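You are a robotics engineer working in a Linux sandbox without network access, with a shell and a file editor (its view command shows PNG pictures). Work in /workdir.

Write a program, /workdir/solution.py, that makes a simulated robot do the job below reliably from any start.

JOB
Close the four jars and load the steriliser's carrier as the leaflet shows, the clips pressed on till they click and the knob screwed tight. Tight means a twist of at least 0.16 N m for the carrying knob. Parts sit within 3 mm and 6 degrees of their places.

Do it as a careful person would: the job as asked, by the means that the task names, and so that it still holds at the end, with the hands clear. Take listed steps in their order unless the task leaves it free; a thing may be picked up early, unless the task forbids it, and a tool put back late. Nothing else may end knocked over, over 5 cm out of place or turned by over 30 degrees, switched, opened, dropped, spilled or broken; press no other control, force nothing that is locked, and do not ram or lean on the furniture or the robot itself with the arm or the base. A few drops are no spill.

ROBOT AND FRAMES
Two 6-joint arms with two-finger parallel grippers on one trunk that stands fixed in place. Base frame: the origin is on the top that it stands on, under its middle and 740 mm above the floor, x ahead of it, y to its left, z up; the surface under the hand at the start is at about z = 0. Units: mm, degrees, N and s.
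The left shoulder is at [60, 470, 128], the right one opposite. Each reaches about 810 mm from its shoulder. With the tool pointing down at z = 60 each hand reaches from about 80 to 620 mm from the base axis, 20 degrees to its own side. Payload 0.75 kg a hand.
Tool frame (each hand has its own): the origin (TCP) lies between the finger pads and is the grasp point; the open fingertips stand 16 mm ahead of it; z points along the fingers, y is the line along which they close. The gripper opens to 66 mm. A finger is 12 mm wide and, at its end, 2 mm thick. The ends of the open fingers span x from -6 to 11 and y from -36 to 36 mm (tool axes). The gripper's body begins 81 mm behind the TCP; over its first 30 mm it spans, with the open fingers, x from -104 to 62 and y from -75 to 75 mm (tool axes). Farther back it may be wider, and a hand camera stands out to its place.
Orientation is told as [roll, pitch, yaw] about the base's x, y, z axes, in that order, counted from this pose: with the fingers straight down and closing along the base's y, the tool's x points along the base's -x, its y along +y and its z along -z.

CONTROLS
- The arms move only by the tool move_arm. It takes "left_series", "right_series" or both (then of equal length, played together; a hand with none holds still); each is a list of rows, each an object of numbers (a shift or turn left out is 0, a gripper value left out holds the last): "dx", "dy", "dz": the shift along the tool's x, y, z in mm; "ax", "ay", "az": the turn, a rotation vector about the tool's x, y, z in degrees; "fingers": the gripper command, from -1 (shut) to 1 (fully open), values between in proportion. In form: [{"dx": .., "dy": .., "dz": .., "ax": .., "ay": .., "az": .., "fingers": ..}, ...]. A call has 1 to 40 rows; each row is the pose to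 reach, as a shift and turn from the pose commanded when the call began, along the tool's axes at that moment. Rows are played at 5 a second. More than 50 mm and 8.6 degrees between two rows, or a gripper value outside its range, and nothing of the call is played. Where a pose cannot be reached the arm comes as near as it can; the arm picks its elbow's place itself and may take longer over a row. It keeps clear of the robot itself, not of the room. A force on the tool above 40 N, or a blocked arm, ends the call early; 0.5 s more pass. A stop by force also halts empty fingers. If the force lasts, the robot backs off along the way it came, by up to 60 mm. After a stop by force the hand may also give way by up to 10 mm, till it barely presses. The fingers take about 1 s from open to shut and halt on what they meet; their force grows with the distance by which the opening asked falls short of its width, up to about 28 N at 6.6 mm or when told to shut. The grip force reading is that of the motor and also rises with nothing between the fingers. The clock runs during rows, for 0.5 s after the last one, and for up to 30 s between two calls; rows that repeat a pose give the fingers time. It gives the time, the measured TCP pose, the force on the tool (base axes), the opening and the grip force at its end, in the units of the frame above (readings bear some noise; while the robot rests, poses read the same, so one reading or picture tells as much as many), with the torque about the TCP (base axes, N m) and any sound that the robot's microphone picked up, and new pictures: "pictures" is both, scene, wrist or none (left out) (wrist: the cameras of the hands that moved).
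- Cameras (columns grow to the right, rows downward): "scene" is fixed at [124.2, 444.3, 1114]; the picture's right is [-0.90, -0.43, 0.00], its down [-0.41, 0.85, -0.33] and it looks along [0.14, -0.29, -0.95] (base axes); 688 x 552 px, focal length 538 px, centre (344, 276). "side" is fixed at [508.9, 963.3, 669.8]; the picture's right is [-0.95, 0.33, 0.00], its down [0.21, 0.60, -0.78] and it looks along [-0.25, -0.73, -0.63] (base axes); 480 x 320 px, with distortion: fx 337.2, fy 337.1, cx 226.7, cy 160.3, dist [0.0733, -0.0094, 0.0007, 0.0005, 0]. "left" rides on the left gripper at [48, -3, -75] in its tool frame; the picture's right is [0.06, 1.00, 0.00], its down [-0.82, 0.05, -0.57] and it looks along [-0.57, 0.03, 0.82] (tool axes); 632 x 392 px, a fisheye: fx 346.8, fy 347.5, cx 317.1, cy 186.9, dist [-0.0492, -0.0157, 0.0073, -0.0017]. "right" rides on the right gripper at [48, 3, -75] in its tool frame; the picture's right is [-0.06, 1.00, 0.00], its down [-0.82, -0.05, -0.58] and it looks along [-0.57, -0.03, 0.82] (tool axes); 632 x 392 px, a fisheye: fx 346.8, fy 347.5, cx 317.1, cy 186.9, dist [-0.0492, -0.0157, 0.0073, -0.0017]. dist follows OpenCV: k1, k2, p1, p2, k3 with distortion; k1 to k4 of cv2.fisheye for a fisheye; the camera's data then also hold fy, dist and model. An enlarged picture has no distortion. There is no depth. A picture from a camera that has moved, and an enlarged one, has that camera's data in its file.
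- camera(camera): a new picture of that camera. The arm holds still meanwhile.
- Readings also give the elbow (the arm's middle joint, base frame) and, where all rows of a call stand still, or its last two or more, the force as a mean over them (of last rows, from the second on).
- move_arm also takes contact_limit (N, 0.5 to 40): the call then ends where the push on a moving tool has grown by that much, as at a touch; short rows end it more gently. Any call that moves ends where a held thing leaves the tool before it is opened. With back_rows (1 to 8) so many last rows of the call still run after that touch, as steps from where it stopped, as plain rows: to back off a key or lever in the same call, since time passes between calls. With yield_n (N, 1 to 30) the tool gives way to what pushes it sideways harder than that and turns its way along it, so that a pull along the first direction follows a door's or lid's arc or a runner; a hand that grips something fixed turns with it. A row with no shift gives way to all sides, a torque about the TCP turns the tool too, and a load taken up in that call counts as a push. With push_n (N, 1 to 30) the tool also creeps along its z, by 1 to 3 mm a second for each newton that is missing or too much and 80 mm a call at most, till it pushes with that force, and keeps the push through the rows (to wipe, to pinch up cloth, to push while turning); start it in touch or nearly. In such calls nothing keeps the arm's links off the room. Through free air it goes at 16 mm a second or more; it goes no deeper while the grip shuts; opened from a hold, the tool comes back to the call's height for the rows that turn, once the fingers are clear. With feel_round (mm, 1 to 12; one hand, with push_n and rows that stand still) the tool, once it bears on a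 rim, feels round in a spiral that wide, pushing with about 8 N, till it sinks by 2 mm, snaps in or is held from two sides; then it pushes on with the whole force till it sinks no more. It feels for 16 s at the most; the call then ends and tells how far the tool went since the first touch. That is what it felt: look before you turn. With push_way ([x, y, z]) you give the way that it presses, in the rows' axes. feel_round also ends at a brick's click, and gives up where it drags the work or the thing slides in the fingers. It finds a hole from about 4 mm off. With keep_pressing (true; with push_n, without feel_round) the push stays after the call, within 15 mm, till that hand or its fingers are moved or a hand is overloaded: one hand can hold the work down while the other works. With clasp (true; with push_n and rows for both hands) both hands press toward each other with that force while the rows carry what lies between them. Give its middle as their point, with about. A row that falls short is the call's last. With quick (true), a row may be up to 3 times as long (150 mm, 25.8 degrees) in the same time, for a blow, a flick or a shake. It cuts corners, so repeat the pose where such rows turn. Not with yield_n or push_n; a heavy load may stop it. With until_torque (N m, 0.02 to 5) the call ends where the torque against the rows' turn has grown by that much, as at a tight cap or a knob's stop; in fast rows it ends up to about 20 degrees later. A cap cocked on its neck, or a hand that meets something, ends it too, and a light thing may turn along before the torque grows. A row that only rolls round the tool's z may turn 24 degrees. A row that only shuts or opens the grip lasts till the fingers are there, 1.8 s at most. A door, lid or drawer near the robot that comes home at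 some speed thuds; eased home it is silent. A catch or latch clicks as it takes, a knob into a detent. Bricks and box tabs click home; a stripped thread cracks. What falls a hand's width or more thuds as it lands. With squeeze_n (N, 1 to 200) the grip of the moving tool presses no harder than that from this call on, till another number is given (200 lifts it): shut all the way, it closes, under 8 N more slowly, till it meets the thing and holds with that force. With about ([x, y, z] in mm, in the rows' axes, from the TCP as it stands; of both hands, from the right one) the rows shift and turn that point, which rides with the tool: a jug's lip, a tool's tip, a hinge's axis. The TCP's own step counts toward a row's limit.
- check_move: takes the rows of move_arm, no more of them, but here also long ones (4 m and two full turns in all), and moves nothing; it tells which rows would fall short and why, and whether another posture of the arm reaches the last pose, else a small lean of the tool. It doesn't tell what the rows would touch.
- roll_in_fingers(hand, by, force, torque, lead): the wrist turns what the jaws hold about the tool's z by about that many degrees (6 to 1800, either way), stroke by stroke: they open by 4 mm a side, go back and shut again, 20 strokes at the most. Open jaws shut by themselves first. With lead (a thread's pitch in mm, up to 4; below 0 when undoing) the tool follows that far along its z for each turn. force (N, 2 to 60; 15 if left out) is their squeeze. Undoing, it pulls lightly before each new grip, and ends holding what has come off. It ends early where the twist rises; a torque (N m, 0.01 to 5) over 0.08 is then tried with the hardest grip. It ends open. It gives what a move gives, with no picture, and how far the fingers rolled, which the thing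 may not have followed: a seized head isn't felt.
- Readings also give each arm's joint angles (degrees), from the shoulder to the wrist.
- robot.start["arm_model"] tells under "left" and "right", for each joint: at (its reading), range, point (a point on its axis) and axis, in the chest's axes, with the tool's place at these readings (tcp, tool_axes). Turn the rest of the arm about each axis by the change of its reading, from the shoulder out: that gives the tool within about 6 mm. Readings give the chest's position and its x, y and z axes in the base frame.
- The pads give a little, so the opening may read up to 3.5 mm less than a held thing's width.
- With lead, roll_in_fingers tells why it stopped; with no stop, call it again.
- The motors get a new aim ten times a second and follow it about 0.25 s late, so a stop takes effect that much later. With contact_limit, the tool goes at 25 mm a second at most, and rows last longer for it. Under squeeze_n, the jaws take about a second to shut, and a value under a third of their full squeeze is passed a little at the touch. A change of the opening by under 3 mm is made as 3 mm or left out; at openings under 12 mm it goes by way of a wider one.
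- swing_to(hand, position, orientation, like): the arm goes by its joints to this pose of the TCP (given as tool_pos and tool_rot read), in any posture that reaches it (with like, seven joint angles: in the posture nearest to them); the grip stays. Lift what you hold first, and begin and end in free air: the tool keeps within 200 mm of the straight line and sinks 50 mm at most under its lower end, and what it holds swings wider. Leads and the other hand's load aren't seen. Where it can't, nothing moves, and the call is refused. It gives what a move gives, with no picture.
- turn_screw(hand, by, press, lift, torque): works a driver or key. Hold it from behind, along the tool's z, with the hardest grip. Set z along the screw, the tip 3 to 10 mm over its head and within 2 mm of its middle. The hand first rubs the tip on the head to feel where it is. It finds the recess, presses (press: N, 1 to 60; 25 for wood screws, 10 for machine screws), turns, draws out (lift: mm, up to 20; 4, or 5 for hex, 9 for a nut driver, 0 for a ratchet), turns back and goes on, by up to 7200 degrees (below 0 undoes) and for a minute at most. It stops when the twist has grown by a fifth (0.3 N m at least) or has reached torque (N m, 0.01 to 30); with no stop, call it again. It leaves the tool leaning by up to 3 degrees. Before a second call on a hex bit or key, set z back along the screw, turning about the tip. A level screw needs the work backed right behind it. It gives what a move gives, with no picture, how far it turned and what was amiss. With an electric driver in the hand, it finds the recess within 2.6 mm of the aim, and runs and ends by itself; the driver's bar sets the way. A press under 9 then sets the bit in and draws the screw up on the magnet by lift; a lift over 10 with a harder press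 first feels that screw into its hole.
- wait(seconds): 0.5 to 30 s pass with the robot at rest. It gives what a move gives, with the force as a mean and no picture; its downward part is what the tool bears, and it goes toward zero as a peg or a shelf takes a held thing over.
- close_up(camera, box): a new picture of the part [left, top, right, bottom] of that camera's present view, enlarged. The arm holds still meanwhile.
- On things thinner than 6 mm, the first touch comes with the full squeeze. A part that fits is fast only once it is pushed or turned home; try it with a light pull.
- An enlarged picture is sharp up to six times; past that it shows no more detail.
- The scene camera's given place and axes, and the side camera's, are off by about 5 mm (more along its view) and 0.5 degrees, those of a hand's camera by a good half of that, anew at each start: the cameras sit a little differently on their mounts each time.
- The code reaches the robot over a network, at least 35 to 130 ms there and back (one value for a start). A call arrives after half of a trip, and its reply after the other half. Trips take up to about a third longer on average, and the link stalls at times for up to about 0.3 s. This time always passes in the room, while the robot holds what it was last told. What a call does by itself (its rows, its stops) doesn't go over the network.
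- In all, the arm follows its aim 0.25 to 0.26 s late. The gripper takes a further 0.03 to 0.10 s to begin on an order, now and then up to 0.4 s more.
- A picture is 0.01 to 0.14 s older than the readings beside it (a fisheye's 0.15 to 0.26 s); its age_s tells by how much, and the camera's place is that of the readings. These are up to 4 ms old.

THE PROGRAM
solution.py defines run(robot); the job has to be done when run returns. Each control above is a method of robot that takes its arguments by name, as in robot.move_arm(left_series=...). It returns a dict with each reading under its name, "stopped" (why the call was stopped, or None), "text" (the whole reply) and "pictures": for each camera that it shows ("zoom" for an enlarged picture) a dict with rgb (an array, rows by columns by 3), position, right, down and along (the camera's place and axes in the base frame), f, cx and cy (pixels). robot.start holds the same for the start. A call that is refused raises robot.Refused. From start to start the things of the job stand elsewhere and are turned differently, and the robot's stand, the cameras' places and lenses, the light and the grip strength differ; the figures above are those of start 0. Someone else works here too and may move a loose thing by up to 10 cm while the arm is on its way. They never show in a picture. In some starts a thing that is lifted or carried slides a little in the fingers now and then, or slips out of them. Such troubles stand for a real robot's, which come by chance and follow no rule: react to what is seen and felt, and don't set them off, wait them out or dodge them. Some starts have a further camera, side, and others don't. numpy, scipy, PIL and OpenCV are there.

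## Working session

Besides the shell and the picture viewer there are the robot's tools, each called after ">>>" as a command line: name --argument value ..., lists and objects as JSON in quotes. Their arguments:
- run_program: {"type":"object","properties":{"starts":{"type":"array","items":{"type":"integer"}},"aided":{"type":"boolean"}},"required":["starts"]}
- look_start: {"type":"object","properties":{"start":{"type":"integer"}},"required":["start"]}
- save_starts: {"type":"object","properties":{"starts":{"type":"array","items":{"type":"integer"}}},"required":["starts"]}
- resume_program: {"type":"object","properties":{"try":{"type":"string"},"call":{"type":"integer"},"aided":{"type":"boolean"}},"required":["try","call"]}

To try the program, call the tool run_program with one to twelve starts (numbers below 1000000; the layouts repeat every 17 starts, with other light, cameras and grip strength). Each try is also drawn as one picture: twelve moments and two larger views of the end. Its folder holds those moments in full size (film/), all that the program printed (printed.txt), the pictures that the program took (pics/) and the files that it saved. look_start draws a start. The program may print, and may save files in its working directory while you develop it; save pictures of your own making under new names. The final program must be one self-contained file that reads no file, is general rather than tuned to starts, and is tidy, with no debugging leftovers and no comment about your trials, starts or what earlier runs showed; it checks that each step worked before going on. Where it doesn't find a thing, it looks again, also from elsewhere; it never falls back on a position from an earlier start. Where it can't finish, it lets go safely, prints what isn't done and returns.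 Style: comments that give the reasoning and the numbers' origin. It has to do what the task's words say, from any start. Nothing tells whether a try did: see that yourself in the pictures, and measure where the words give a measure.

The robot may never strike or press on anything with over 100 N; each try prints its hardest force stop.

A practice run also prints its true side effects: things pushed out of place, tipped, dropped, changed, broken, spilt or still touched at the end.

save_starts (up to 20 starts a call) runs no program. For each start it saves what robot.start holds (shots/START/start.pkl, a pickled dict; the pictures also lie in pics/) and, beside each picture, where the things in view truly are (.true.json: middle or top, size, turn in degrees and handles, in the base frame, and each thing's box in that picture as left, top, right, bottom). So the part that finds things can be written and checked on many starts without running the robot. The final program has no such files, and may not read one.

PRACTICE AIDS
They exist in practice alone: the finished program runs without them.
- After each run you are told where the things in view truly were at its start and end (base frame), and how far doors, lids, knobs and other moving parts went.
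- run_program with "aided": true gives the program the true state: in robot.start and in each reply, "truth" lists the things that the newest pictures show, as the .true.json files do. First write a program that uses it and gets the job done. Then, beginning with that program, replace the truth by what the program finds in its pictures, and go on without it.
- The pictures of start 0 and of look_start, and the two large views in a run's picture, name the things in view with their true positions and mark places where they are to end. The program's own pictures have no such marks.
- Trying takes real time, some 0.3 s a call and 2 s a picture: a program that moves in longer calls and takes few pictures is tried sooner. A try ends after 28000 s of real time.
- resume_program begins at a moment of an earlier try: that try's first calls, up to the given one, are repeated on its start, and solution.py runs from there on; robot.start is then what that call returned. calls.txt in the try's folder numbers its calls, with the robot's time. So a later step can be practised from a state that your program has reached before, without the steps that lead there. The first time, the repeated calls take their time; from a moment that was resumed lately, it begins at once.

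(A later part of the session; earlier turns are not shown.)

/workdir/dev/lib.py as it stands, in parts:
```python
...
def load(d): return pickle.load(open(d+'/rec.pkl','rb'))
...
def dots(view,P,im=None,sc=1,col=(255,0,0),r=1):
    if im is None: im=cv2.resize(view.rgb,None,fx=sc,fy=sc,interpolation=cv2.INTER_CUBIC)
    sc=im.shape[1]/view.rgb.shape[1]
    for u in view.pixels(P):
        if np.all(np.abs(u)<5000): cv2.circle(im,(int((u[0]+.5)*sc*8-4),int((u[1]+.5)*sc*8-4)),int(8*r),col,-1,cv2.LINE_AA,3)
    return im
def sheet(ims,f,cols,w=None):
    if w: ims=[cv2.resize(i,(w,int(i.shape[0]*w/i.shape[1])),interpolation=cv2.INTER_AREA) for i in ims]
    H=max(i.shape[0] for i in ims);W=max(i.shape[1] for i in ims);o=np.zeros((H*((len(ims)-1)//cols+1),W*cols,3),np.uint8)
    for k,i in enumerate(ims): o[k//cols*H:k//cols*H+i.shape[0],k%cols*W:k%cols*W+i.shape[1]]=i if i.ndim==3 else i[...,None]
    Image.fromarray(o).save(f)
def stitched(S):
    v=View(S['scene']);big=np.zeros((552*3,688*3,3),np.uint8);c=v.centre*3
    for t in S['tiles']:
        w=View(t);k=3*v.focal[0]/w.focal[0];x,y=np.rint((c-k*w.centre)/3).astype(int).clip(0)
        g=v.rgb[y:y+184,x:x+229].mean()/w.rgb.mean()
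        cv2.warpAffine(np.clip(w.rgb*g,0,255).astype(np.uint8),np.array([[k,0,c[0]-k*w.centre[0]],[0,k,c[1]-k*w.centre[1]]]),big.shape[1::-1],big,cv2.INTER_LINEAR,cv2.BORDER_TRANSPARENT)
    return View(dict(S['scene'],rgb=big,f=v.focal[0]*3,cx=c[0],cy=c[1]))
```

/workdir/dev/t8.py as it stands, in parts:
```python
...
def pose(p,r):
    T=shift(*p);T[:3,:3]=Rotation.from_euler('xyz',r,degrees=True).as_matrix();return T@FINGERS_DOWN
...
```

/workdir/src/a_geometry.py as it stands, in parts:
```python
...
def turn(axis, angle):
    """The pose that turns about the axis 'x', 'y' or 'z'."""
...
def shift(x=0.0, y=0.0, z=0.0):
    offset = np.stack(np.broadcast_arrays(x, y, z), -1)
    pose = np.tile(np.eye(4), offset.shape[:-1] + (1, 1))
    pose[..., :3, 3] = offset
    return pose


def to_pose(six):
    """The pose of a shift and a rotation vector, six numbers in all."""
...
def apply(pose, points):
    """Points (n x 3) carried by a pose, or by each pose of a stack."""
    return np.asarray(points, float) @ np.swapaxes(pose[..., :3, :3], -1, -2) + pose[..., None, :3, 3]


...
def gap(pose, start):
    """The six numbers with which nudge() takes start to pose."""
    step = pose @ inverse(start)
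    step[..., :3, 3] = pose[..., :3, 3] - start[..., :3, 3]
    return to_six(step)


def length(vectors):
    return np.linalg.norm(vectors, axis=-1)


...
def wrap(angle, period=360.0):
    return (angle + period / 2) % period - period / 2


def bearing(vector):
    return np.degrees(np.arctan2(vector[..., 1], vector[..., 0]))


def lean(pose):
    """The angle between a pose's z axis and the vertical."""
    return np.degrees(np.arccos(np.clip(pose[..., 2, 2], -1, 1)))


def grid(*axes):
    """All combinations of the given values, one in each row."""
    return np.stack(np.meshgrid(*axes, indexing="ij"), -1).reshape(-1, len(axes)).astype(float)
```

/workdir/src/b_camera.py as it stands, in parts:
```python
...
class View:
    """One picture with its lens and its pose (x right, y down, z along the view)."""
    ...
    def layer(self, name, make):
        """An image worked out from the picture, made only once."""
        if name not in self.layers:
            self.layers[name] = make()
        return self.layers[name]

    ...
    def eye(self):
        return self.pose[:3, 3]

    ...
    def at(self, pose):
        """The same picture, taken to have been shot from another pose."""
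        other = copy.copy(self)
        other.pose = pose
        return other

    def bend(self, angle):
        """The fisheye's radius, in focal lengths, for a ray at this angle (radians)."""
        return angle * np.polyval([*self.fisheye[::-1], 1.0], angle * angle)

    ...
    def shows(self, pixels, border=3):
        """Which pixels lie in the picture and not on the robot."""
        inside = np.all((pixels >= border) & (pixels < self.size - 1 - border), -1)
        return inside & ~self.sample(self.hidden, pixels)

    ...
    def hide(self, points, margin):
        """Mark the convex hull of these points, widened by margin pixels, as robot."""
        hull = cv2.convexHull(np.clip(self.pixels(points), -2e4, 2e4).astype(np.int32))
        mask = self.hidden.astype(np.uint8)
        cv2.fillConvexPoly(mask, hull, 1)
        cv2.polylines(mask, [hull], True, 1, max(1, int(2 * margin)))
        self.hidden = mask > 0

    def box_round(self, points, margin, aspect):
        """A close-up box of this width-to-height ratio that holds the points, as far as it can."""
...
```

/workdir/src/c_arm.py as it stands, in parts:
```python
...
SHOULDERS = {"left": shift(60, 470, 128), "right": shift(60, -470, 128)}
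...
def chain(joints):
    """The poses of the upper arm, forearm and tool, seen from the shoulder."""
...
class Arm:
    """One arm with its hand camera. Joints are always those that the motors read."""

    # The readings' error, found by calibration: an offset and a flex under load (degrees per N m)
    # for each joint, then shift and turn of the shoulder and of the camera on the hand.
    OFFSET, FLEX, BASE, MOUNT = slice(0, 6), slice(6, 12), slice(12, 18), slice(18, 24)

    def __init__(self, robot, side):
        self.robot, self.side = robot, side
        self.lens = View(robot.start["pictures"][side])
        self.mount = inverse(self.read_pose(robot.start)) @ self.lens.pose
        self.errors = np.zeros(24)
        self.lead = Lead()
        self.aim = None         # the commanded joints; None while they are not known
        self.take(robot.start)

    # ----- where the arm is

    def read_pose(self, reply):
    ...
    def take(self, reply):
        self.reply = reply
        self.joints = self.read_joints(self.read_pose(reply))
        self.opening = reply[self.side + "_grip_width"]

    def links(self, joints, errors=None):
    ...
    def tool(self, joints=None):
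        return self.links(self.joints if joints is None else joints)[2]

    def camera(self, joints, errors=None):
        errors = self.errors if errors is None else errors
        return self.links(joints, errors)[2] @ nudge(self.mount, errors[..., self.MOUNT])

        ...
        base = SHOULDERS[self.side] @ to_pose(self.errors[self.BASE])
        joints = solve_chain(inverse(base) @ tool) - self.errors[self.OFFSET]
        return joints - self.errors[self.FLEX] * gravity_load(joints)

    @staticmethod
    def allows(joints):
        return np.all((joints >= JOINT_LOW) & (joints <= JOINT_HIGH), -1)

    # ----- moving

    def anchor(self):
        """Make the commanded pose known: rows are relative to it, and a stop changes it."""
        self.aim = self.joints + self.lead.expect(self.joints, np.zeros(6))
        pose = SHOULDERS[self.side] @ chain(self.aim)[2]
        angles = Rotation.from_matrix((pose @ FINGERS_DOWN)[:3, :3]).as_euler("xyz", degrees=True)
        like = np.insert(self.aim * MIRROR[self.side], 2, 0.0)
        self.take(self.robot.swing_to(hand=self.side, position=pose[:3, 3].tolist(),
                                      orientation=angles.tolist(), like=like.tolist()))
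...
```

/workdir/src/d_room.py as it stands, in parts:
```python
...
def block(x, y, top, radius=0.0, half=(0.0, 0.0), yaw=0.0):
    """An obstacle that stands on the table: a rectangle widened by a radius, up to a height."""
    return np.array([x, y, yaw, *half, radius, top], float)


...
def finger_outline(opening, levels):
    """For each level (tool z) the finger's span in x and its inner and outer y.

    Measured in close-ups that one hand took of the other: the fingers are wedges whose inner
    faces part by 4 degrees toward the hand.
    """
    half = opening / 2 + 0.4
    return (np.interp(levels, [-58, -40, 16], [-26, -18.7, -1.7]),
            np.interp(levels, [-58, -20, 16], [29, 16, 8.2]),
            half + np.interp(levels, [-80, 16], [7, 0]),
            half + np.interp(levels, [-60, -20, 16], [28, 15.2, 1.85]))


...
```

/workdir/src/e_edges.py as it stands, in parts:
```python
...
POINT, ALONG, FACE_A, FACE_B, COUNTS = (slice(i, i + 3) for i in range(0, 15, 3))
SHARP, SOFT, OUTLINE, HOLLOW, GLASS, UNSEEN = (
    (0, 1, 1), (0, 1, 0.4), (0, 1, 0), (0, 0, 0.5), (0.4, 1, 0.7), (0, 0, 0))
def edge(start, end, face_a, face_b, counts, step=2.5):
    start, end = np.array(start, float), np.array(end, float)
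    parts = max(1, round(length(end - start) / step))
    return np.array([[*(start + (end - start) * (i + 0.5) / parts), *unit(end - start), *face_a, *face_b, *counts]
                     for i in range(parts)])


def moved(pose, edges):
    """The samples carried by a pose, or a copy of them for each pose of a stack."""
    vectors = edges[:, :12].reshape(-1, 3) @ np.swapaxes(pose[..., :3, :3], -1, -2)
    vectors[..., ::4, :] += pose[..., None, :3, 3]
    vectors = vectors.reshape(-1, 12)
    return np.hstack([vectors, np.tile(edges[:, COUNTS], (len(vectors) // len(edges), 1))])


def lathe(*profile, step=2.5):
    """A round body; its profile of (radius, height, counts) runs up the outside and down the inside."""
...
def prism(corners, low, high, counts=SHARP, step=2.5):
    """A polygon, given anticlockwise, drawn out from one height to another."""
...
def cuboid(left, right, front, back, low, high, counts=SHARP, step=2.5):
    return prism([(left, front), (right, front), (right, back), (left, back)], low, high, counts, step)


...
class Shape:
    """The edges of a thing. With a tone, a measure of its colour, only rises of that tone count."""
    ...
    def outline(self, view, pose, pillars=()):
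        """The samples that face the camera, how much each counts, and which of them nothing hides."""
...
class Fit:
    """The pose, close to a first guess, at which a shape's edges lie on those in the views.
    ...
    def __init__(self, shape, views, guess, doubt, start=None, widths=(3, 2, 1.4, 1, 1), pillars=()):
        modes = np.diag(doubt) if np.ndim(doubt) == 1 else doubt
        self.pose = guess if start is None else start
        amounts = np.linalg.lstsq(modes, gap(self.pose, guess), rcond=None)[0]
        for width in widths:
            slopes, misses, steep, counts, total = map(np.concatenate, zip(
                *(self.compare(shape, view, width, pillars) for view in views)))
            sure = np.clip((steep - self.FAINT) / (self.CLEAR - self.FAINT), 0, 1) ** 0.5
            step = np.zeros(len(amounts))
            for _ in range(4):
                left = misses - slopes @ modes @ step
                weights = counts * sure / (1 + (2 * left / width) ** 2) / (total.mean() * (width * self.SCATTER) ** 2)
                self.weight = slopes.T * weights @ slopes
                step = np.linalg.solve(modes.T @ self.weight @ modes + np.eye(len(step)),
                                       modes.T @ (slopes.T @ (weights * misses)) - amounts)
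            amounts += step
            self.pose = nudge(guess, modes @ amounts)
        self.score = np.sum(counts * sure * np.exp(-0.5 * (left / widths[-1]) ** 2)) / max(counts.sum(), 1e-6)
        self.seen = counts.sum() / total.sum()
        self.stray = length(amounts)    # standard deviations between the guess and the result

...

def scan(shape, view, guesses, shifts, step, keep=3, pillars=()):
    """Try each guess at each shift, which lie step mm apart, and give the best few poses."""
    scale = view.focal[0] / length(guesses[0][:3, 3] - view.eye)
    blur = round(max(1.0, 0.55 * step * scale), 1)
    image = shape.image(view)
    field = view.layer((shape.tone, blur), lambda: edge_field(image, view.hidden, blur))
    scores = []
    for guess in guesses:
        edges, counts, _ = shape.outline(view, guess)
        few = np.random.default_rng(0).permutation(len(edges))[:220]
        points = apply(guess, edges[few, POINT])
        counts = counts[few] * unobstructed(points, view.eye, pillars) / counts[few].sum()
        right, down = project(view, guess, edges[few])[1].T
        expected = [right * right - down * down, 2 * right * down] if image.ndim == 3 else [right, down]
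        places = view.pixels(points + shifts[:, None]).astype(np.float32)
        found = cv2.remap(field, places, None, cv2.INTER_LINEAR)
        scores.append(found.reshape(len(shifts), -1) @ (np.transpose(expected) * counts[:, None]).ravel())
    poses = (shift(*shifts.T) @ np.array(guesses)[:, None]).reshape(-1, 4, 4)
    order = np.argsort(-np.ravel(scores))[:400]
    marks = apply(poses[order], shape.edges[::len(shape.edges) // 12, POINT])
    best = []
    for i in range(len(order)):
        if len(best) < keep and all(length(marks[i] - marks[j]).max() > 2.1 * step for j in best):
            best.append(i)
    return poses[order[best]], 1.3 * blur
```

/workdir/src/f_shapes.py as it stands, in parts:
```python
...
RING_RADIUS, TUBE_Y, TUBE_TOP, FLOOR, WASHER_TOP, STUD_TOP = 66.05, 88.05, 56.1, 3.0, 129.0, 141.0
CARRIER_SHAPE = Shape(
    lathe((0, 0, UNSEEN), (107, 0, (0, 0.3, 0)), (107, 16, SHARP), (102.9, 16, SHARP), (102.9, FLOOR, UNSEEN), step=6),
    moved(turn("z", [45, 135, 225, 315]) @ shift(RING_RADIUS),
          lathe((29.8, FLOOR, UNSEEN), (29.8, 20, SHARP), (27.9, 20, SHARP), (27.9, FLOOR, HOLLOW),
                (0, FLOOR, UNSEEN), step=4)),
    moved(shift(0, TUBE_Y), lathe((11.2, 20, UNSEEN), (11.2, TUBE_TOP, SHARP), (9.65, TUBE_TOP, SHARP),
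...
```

View /tmp/a.png

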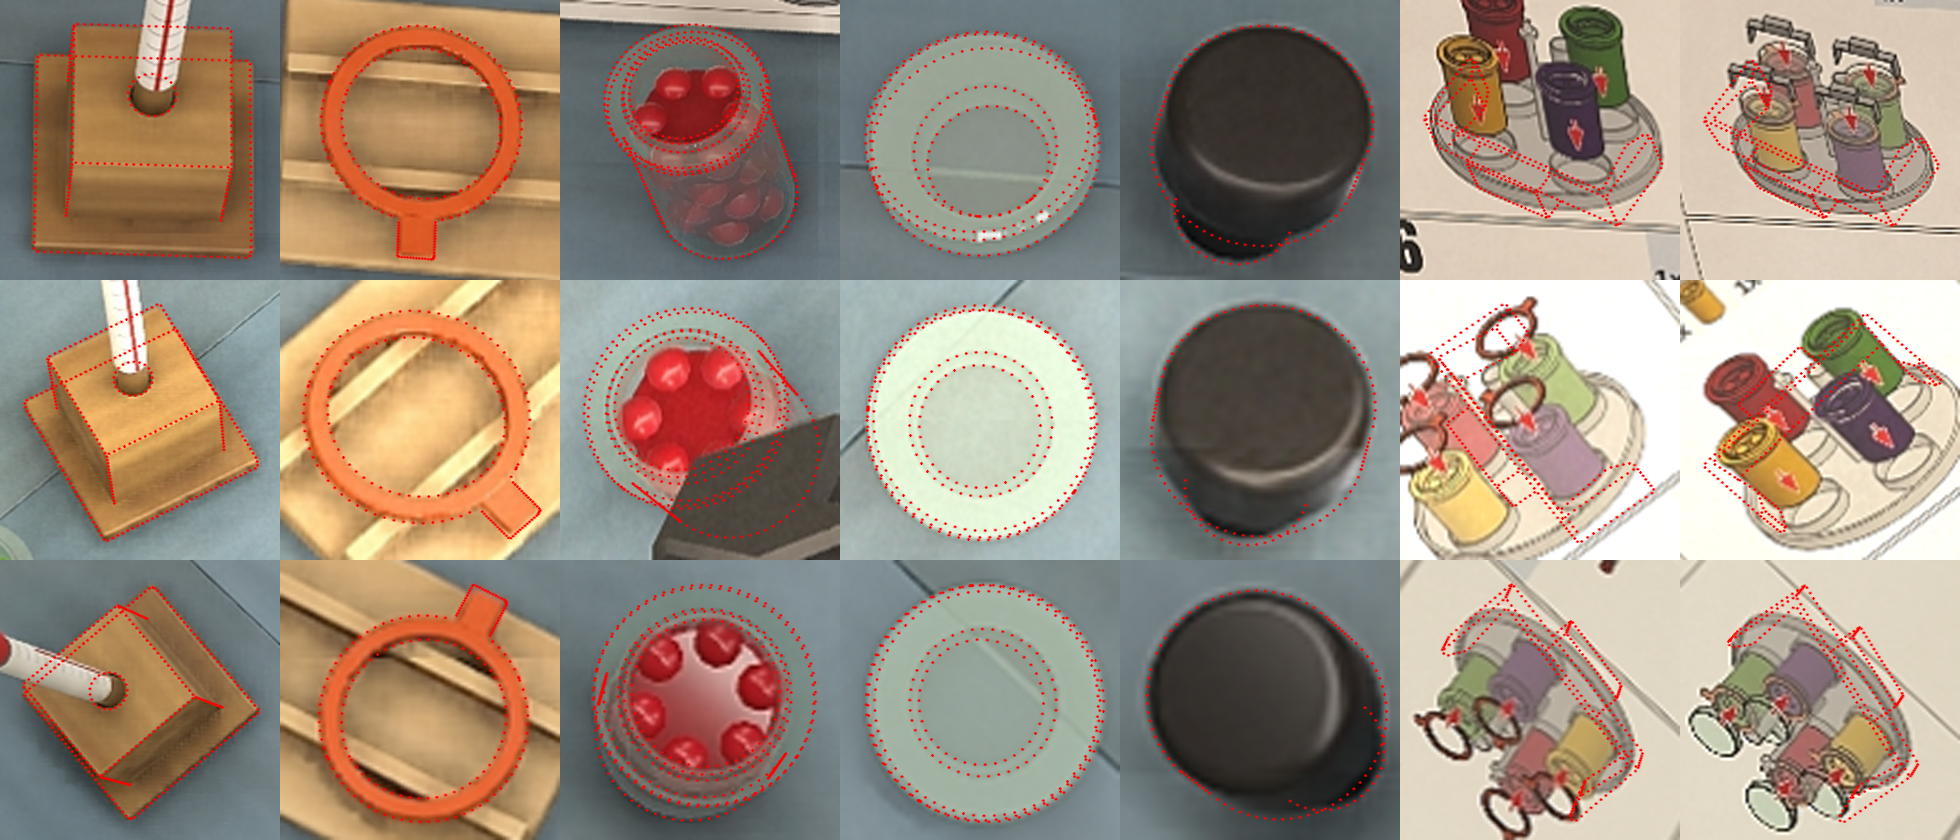

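```bash
cd /workdir; python3 - <<'E'
s=open('src/e_edges.py').read()
s=s.replace('''def scan(shape, view, guesses, shifts, step, keep=3, pillars=()):
    """Try each guess at each shift, which lie step mm apart, and give the best few poses."""
    scale = view.focal[0] / length(guesses[0][:3, 3] - view.eye)
    blur = round(max(1.0, 0.55 * step * scale), 1)
''','''def scan(shape, view, guesses, shifts, step, keep, pillars):
    """Try each guess at each shift, which lie step mm apart, and give the best few poses."""
    blur = max(1.0, round(1.1 * step * view.scale(guesses[0])) / 2)
''')
s=s.replace('''    return poses[order[best]], 1.3 * blur

''','''    return poses[order[best]]


def locate(shape, view, guesses, doubt, spread, step, plane=np.eye(3), keep=3, pillars=(), centred=False):
    """The best fit within spread mm of the guesses, along the first two columns of plane.

    The doubt is counted from the first guess if centred, else from each pose that the scan finds.
    """
    span = np.arange(-round(spread / step), round(spread / step) + 1) * step
    scale = view.scale(guesses[0])
    last = max(1.0, 0.3 * scale)    # the shapes are true to about 0.3 mm
    widths = [*np.geomspace(max(0.8 * step * scale, 2 * last), last, 5), last]
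    fits = [Fit(shape, [view], guesses[0] if centred else start, doubt, start, widths, pillars)
            for start in scan(shape, view, guesses, grid(span, span, [0]) @ plane.T, step, keep, pillars)]
    return max(fits, key=lambda fit: fit.score)


def about(point, pose, doubt):
    """The ways in which a pose may be wrong, if it turns about this point and not its origin."""
    return gap(shift(*point) @ to_pose(0.01 * np.diag(doubt)) @ shift(*-np.asarray(point)) @ pose, pose).T / 0.01

''')
s=s.replace("        modes = np.diag(doubt) if np.ndim(doubt) == 1 else doubt\n","        modes = np.diag(doubt) if np.ndim(doubt) == 1 else doubt\n")
open('src/e_edges.py','w').write(s)
s=open('src/b_camera.py').read()
s=s.replace('''    def bend(self''','''    def scale(self, pose):
        """Pixels per mm at this place."""
        return self.focal[0] / length(pose[:3, 3] - self.eye)

    def bend(self''')
s=s.replace('''        other.pose = pose
        return other
''','''        other.pose, other.layers = pose, dict(self.layers)
        return other
''')
open('src/b_camera.py','w').write(s)
s=open('src/d_room.py').read()
s=s.replace("half = opening / 2 + 0.4","half = opening / 2")
open('src/d_room.py','w').write(s)
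s=open('src/c_arm.py').read()
s=s.replace('''MOUNT = slice(0, 6), slice(6, 12), slice(12, 18), slice(18, 24)
''','''MOUNT = slice(0, 6), slice(6, 12), slice(12, 18), slice(18, 24)
    # What this make of arm has in common, and how far one arm may differ from that.
    USUAL = np.array([0, -0.15, 0.4, 0, 0, 0, 0, 0, -0.09, -0.11, -0.04, 0, 0, 0, -7.5, 0, 0, 0, 0, 0, 0, 0, 0, 0])
    SPREAD = np.array([1, 0.6, 0.6, 3, 3, 3, 0.01, 0.03, 0.07, 0.07, 0.07, 0.01,
                       10, 10, 2, 0.3, 0.3, 0.3, 3, 3, 3, 0.35, 0.35, 0.35])
''').replace("self.errors = np.zeros(24)","self.errors = self.USUAL.copy()")
s=s.replace('''    # ----- moving
''','''    def picture(self, points=None, margin=25):
        """An enlarged picture of these points, or else the whole view, with the fingers masked."""
        if points is None:
            shot = self.robot.camera(camera=self.side)["pictures"][self.side]
        else:
            box = self.lens.at(self.camera(self.joints)).box_round(points, margin, 1.0)
            shot = self.robot.close_up(camera=self.side, box=box)["pictures"]["zoom"]
        view = View(shot).at(self.camera(self.joints))
        levels = [16, -20, -58]
        spans = np.transpose([*finger_outline(self.opening, levels), levels])
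        corners = np.vstack([grid(span[:2], span[2:4], span[4:]) for span in spans])
        for side in (1, -1):
            view.hide(apply(self.tool(), corners * [1, side, 1]), 0.02 * view.focal[0])
        return view

    # ----- moving
''')
s=s.replace('''        self.opening = reply[self.side + "_grip_width"]
''','''        self.opening = reply[self.side + "_grip_width"]
''')
open('src/c_arm.py','w').write(s)
s=open('src/f_shapes.py').read()
s+='''def orangeness(colours):
    """High on a seal, and about nothing on wood, steel and glass."""
    return colours @ [1.0, -1.6, 0.6]


def warmth(colours):
    return colours @ [1.5, 0.0, -1.5]


# Round things have their origin in the middle of their underside.
JAR_SHAPE = Shape(lathe(
    (0, 0, UNSEEN), (25.75, 1.5, OUTLINE), (25.75, 69, (0, 0.3, 0)), (28.5, 72, GLASS), (28.5, 77, GLASS),
    (22.25, 77, (0, 0.4, 0.4)), (22.25, 79.5, UNSEEN), (21, 81, (0, 0.4, 0.4)), (19, 81, GLASS), (19, 70, UNSEEN)))
LID_SHAPE = Shape(lathe(
    (0, 0, UNSEEN), (15.25, 0, (0.4, 0.4, 0.4)), (17.85, 6, (0.3, 0.3, 0.3)), (28.5, 6, (0.2, 1, 0.2)),
    (28.5, 15.3, (0, 1, 0.2)), (27, 17, (0, 1, 0.3)), (0, 17, UNSEEN)))
KNOB_SHAPE = Shape(lathe(
    (0, 0, UNSEEN), (10.5, 0, OUTLINE), (10.5, 13, UNSEEN), (17.5, 19, OUTLINE), (17.5, 32, OUTLINE),
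    (16.5, 34, OUTLINE), (14.5, 35, OUTLINE), (0, 35, UNSEEN), step=1.5), tone=darkness)
THERMOMETER_SHAPE = Shape(
    lathe((7, 55, UNSEEN), (7, 164, OUTLINE), (7, 165, UNSEEN), step=4),
    lathe((0, 168, UNSEEN), (8.5, 168, OUTLINE), (8.5, 184, SOFT), (0, 184, UNSEEN), step=1.5))


def seal_shape():
    """The ring, with its tab along x."""
    ring = lathe((23, 0, UNSEEN), (28.5, 0, OUTLINE), (28.5, 4, OUTLINE), (23, 4, OUTLINE), (23, 0, OUTLINE),
                 (28.5, 0, UNSEEN))
    tab = cuboid(26, 39.5, -5, 5, 0.3, 3.7, OUTLINE, step=0.8)
    return Shape(ring[(ring[:, 0] < 25) | (np.abs(ring[:, 1]) > 6)], tab[tab[:, 0] > 29.5], tone=orangeness)


def clip_shape():
    """The bar along x with its origin under the middle, the legs below and the block on top."""
    leg = [(31.5, 0), (29, -18), (32, -24.4), (34, -24.4), (34, 1.6)]
    band = prism(leg + [(-x, z) for x, z in leg[::-1]], -7, 7, SOFT, step=2)
    top = cuboid(-13, 13, -6, 6, 1.6, 9.6, SOFT, step=1.5)
    return Shape(moved(turn("x", 90), band), top[top[:, 2] > 2])


def stand_shape():
    body = cuboid(-28, 28, -28, 28, 6, 46, SOFT)
    return Shape(cuboid(-39, 39, -39, 39, 0, 6, OUTLINE), body[body[:, 2] > 6.1],
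                 lathe((12, 46, UNSEEN), (8.5, 46, SOFT), (8.5, 30, UNSEEN)))


RACK_SHAPE = Shape(cuboid(-40, 40, -166, 166, 0, 6, OUTLINE, step=5), tone=warmth)
# An A3 sheet that leans back by 30 degrees; its origin is the middle of its lower edge.
LEAFLET_SHAPE = Shape(moved(turn("y", 30), cuboid(0, 1, -210, 210, 0, 297, OUTLINE, step=8)), tone=warmth)


'''
open('src/f_shapes.py','w').write(s)
E
cat > src/g_find.py <<'E'
# ---------------------------------------------------------------------------------------------
# Finding things anywhere on the table
# ---------------------------------------------------------------------------------------------
# Colour proposes places, and the fit of the edges decides. Colours are first balanced so that the
# table has this one, which takes out each camera's cast and brightness.
TABLE_COLOUR = np.array([122.0, 138.0, 144.0])
PLAN_STEP = 2.0
PLAN_X, PLAN_Y = np.arange(-60, 860, PLAN_STEP), np.arange(-780, 780, PLAN_STEP)


def close_to(values, wanted, width):
    return np.exp(-0.5 * ((values - wanted) / width) ** 2)


def has_hue(wanted, width):
    def cue(colours):
        hue, saturation, _ = cv2.split(cv2.cvtColor(colours, cv2.COLOR_RGB2HSV))
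        return close_to(wrap(hue - wanted), 0, width) * np.clip((saturation - 0.12) / 0.3, 0, 1)
    return cue


def has_tint(red, blue, width):
    """For pale things: red and blue are given as parts of green."""
    def cue(colours):
        r, g, b = cv2.split(colours + 4)
        return close_to(r / g, red, width) * close_to(b / g, blue, width)
    return cue


def is_dark(colours):
    return np.clip((100 - colours.mean(-1)) / 35, 0, 1)


def is_rough(colours):
    """Bare steel mirrors the table's colour, and shows only by its glints and shadows."""
    smooth = cv2.medianBlur(colours.clip(0, 255).astype(np.uint8), 21)
    return np.clip(length(colours - smooth) / 30 - 0.3, 0, 1)


class Kind:
    """What the things of one sort look like, and how they may rest on the table.

    cue rates colours, and patch is the ring (inner radius, outer radius, height) that it fills.
    rests are pairs of a pose over that patch's middle and the turns that look different there.
    A thing counts as seen when its cue and its edges reach the two numbers in enough.
    """

    def __init__(self, name, count, shape, cue, patch, rests, enough, spread=12, step=2):
        self.name, self.count, self.shape, self.cue, self.patch = name, count, shape, cue, patch
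        self.rests, self.enough, self.spread, self.step = rests, enough, spread, step


UPRIGHT = (np.eye(4), [0])
ANY_TURN = np.arange(0, 360, 8)
# The flange is wider than the body, so a jar on its side lifts its mouth by 2 degrees.
JAR_ON_SIDE = (shift(0, 0, 27.2) @ turn("y", 87.8) @ shift(0, 0, -40), ANY_TURN)
CLIP_ON_SIDE = (shift(0, 0, 7) @ turn("x", 90) @ shift(0, 0, 6), ANY_TURN)
CLIP_ON_LEGS = (shift(0, 0, 24.4), ANY_TURN[ANY_TURN < 180])
WOOD = has_hue(33, 12)

LEAFLET = Kind("leaflet", 1, LEAFLET_SHAPE, has_tint(1.03, 0.93, 0.07), (0, 110, 120),
               [(shift(-70), np.arange(-15, 16, 3))], (0.1, 0.45), spread=200, step=8)
CARRIER = Kind("carrier", 1, CARRIER_SHAPE, has_tint(1.02, 0.98, 0.05), (0, 105, 10),
               [(np.eye(4), np.arange(0, 360, 5))], (0.3, 0.6))
STAND = Kind("stand", 1, stand_shape(), WOOD, (0, 40, 25), [(np.eye(4), np.arange(0, 90, 6))], (0.6, 0.6))
SEAL = Kind("seal", 4, seal_shape(), has_hue(16, 9), (22, 29, 20), [(shift(0, 0, 16), ANY_TURN)], (0.35, 0.6))
RACK = Kind("rack", 1, RACK_SHAPE, WOOD, (0, 38, 6), [(np.eye(4), np.arange(0, 180, 4))], (0.1, 0.5),
            spread=160, step=8)
JARS = [Kind(name + " jar", 1, JAR_SHAPE, has_hue(hue, width), (0, 25, 45), [UPRIGHT, JAR_ON_SIDE], (0.25, 0.5))
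        for name, hue, width in (("cherry", 358, 14), ("bean", 100, 22), ("mirabelle", 47, 10), ("damson", 275, 25))]
LID = Kind("lid", 4, LID_SHAPE, has_tint(0.91, 0.95, 0.04), (0, 28, 12), [UPRIGHT], (0.35, 0.6))
KNOB = Kind("knob", 1, KNOB_SHAPE, is_dark, (0, 18, 28), [UPRIGHT], (0.6, 0.55))
THERMOMETER = Kind("thermometer", 1, THERMOMETER_SHAPE, has_hue(4, 12), (0, 9, 185), [(shift(0, 0, 6), [0])],
                   (0.4, 0.5))
CLIP = Kind("clip", 4, clip_shape(), is_rough, (0, 34, 7), [CLIP_ON_SIDE, CLIP_ON_LEGS], (0.05, 0.5))
# Big and plain things come first, since what they cover is left out when looking for the rest.
KINDS = [LEAFLET, CARRIER, STAND, SEAL, RACK, *JARS, LID, KNOB, THERMOMETER, CLIP]


class Thing:
    def __init__(self, kind, pose):
        self.kind, self.pose = kind, pose

    @property
    def points(self):
        return apply(self.pose, self.kind.shape.edges[:, POINT])

    @property
    def middle(self):
        return (self.points.min(0) + self.points.max(0)) / 2

    def blocks(self):
        yaw, top = bearing(self.pose[:3, 0]), self.points[:, 2].max()
        if self.kind is CARRIER:
            (x, y, _), tube = apply(self.pose, [[0, 0, 0], [0, TUBE_Y, 0]])
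            return [block(x, y, 20, 107), block(x, y, WASHER_TOP, 9), block(x, y, STUD_TOP, 4),
                    block(*tube[:2], TUBE_TOP, 11.2)]
        if self.kind is LEAFLET:    # steps that cover its slope and its back leg
            return [block(*apply(self.pose, [[150 + front / 2, 0, 0]])[0, :2], (front + 15) * 1.73, 0,
                          (150 - front / 2, 212), yaw) for front in range(0, 150, 15)]
        if self.kind in (*JARS, LID, KNOB, THERMOMETER) and lean(self.pose) < 10:
            return [block(*self.middle[:2], top, np.ptp(self.points[:, 0]) / 2)]
        centre, size, angle = cv2.minAreaRect(self.points[:, :2].astype(np.float32))
        return [block(*centre, 16 if self.kind is RACK else top, 0, np.divide(size, 2), angle)]


def plan_view(view, height):
    """The balanced colours on a level plane, seen from above, and where the picture shows them."""
    def make():
        pixels = view.pixels(grid(PLAN_X, PLAN_Y, [height])).reshape(len(PLAN_X), len(PLAN_Y), 2)
        soft = view.layer("soft", lambda: cv2.GaussianBlur(view.colours, (0, 0), 1.0))
        colours, shown = cv2.remap(soft, pixels.astype(np.float32), None, cv2.INTER_LINEAR), view.shows(pixels)
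        middle = shown & (np.abs(PLAN_X - 330) < 280)[:, None] & (np.abs(PLAN_Y) < 580)
        bluer = colours[middle] if middle.any() else TABLE_COLOUR[None]
        bluer = bluer[bluer[:, 2] - bluer[:, 0] >= np.median(bluer[:, 2] - bluer[:, 0])]
        return (colours * TABLE_COLOUR / np.median(bluer, 0)).astype(np.float32), shown, pixels
    return view.layer(("plan", height), make)


def search(kind, view, others):
    """The things of this kind that the view shows beside the others, the surest first."""
    inner, outer, height = kind.patch
    colours, shown, pixels = plan_view(view, height)
    cover = view.at(view.pose)
    for other in others:
        if (kind, other.kind) not in ((SEAL, RACK), (RACK, SEAL), (THERMOMETER, STAND), (STAND, THERMOMETER)):
            cover.hide(other.points, 4 * view.scale(other.pose))
    span = np.arange(-(outer + 20) // PLAN_STEP, (outer + 20) // PLAN_STEP + 1) * PLAN_STEP
    radius = np.hypot(span[:, None], span)
    patch = (radius >= inner) & (radius <= outer)
    round_it = (radius < inner - 6) | (np.abs(radius - outer - 12) < 6)
    cue, free = kind.cue(colours).astype(np.float32) * shown, cover.shows(pixels)
    rating = (cv2.filter2D(cue * free, -1, patch / patch.sum())
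              - cv2.filter2D(cue * free, -1, round_it / round_it.sum())) * free
    peaks = np.argwhere((rating == ndimage.maximum_filter(rating, outer)) & (rating > kind.enough[0]))
    found = []
    for i, j in peaks[np.argsort(-rating[tuple(peaks.T)])][:kind.count + 3]:
        fit = max((locate(kind.shape, view, shift(PLAN_X[i], PLAN_Y[j]) @ turn("z", turns) @ rest,
                          [3 * kind.step, 3 * kind.step, 3, 0, 0, 10], kind.spread, kind.step)
                   for rest, turns in kind.rests), key=lambda fit: fit.score)
        thing = Thing(kind, fit.pose)
        thing.sureness, thing.cue, thing.score, thing.seen = fit.score + rating[i, j], rating[i, j], fit.score, fit.seen
        if fit.score > kind.enough[1] and fit.seen > 0.45:
            found.append(thing)
    found.sort(key=lambda thing: -thing.sureness)
    return [thing for i, thing in enumerate(found)
            if all(length(thing.middle - better.middle) > 25 for better in found[:i])]


E
cat > dev/v8.py <<'E'
exec(open('dev/lib.py').read())
ims=[];ALL={}
for s in (18,19,20,22,23,24,25,29,32,33):
    st,calls,S=load(f'runs/013_start{s}');v=stitched(S);im=v.rgb.copy();t0=time.time();print(s,end=' ');things=[]
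    for side in('left','right'):
        q=np.array([125*np.sign(SHOULDERS[side][1,3]),-35,112,0,103,0.]);u,f,t=[SHOULDERS[side]@l for l in chain(q)]
        for P in (apply(SHOULDERS[side],grid([-100,100],[-100,100],[-128])*[.8,.8,1]),apply(u,grid([-35,95],[-65,65],[0,340])),apply(f,grid([0,300],[-35,35],[-35,35])),apply(t,grid([-100,60],[-75,75],[-200,-60]))): v.hide(P,3)
    for k in KINDS:
        o=search(k,v,things);things+=o[:k.count]
        for a in o[:k.count]: e,c,fr=k.shape.outline(v,a.pose);dots(v,apply(a.pose,e[:,:3]),im,r=2)
        print(k.name[:5],' '.join('%.2f/%.2f'%(a.cue,a.score)+('!' if i>=k.count else '') for i,a in enumerate(o))+(' MISSING' if len(o)<k.count else ''),end='; ')
    print(round(time.time()-t0,1));ims.append(im);ALL[s]=[(t.kind.name,t.pose) for t in things]
sheet(ims[:9],'/tmp/a.png',3,680);pickle.dump(ALL,open('/tmp/det.pkl','wb'))
E
python3 dev/v8.py
```

```text
18 leafl 0.31/0.45; carri 0.54/0.76; stand 0.74/0.70; seal 0.76/0.90 0.77/0.87 MISSING; rack 0.50/0.96 0.49/0.80!; cherr 0.57/0.72; bean  0.66/0.71; mirab  MISSING; damso 0.31/0.55; lid 0.45/0.88 0.46/0.85 0.37/0.88 0.37/0.86; knob 0.92/0.84; therm 0.99/0.83; clip 0.46/0.72 0.38/0.75 0.41/0.66 0.37/0.66 0.31/0.64! 0.30/0.53!; 11.6
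19 leafl 0.44/0.53; carri 0.91/0.89; stand 0.80/0.80; seal 0.78/0.96 0.78/0.95 0.78/0.96 0.78/0.95; rack 0.52/0.92; cherr 0.71/0.72; bean  0.50/0.76; mirab 0.78/0.71; damso 0.43/0.74; lid 0.75/0.75 0.68/0.82 0.68/0.79 0.70/0.73; knob 0.89/0.74; therm 0.85/0.79; clip 0.55/0.70 0.44/0.79 0.41/0.75 0.47/0.57 0.42/0.58! 0.41/0.59! 0.40/0.52!; 11.9
20 leafl 0.33/0.54; carri 0.59/0.90; stand 0.80/0.80; seal 0.78/0.84 0.77/0.82 0.77/0.76 0.80/0.73; rack 0.48/0.64 0.50/0.50!; cherr 0.53/0.68; bean  0.71/0.70; mirab 0.74/0.70; damso 0.38/0.66; lid 0.43/0.74 0.45/0.72 0.38/0.72 MISSING; knob 0.94/0.86; therm 0.96/0.81; clip 0.51/0.63 0.41/0.67 0.39/0.67 0.44/0.61 0.37/0.66! 0.39/0.61! 0.40/0.52!; 11.3
22 leafl 0.41/0.65; carri 0.82/0.74; stand 0.74/0.74; seal 0.75/0.91 0.71/0.92 0.66/0.91 0.66/0.91; rack 0.58/0.91; cherr 0.32/0.66 0.30/0.61!; bean  0.68/0.71; mirab 0.72/0.72; damso 0.48/0.79; lid 0.72/0.85 0.69/0.86 0.64/0.86 0.59/0.81; knob 0.95/0.85; therm 0.97/0.80 0.60/0.57! 0.55/0.52!; clip 0.63/0.68 0.58/0.67 0.62/0.60 0.49/0.68 0.52/0.63! 0.53/0.62! 0.49/0.53!; 12.5
23 leafl 0.30/0.68; carri 0.70/0.93; stand 0.76/0.82 0.61/0.68! 0.61/0.65!; seal 0.78/0.85 0.72/0.87 0.69/0.90 0.70/0.88; rack 0.58/0.92 0.64/0.66!; cherr  MISSING; bean  0.60/0.74; mirab 0.71/0.76; damso 0.48/0.76; lid 0.63/0.77 0.52/0.85 0.55/0.81 0.47/0.82; knob 0.93/0.79; therm 0.97/0.88 0.82/0.65! 0.61/0.62! 0.53/0.52!; clip 0.67/0.67 0.61/0.72 0.66/0.66 0.69/0.61 0.63/0.66! 0.46/0.64! 0.50/0.51!; 13.2
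24 leafl 0.32/0.67; carri 0.73/0.80; stand 0.76/0.80; seal 0.78/0.96 0.79/0.95 0.77/0.95 0.80/0.92; rack 0.48/0.97 0.48/0.56!; cherr 0.74/0.71; bean  0.71/0.71; mirab 0.74/0.74; damso 0.46/0.78; lid 0.62/0.93 0.65/0.86 0.60/0.90 0.67/0.81; knob 0.94/0.81; therm 0.91/0.86; clip 0.43/0.80 0.49/0.74 0.44/0.78 0.42/0.78 0.42/0.65! 0.37/0.62! 0.39/0.60!; 11.3
25 leafl  MISSING; carri 0.76/0.90; stand 0.80/0.78; seal 0.80/0.95 0.78/0.95 0.78/0.94 0.76/0.94; rack 0.54/0.95 0.42/0.58!; cherr 0.65/0.74; bean  0.70/0.74; mirab 0.70/0.72; damso 0.39/0.79; lid 0.88/0.86 0.86/0.85 0.80/0.90 0.86/0.82; knob 0.91/0.78; therm 0.82/0.82 0.63/0.69! 0.46/0.70!; clip 0.53/0.69 0.52/0.66 0.56/0.62 0.41/0.71 0.52/0.56! 0.44/0.62! 0.43/0.58!; 12.6
29 leafl  MISSING; carri 0.58/0.91; stand 0.84/0.72; seal 0.77/0.88 0.77/0.86 0.77/0.84 0.79/0.81; rack 0.49/0.91; cherr 0.65/0.73; bean  0.69/0.77; mirab 0.78/0.74; damso 0.47/0.74; lid 0.66/0.85 0.58/0.77 0.43/0.86 0.42/0.81; knob 0.95/0.80; therm 0.95/0.86 0.77/0.64! 0.65/0.67! 0.59/0.52!; clip 0.71/0.64 0.60/0.71 0.55/0.74 0.66/0.61 0.55/0.67! 0.49/0.65! 0.48/0.64!; 12.0
32 leafl 0.34/0.71; carri 0.85/0.91; stand 0.82/0.85; seal 0.82/0.91 0.80/0.93 0.81/0.92 0.80/0.89; rack 0.49/0.93 0.48/0.51!; cherr 0.70/0.82; bean  0.50/0.79; mirab 0.77/0.76; damso 0.52/0.82; lid 0.73/0.83 0.63/0.87 0.68/0.82 0.57/0.79; knob 0.88/0.87; therm 0.98/0.88; clip 0.43/0.79 0.47/0.74 0.37/0.83 0.37/0.77 0.41/0.69! 0.37/0.68! 0.32/0.65!; 11.4
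33 leafl 0.39/0.63; carri 0.75/0.89; stand 0.75/0.84; seal 0.79/0.89 0.80/0.85 0.80/0.84 0.81/0.80; rack 0.51/0.98 0.50/0.68!; cherr 0.62/0.71; bean  0.73/0.72; mirab  MISSING; damso 0.42/0.60; lid 0.61/0.78 0.67/0.72 0.65/0.72 0.61/0.74; knob 0.95/0.87; therm 0.97/0.90; clip 0.46/0.69 0.35/0.76 0.37/0.72 0.35/0.69 0.35/0.68! 0.34/0.63! 0.35/0.56!; 12.6
```

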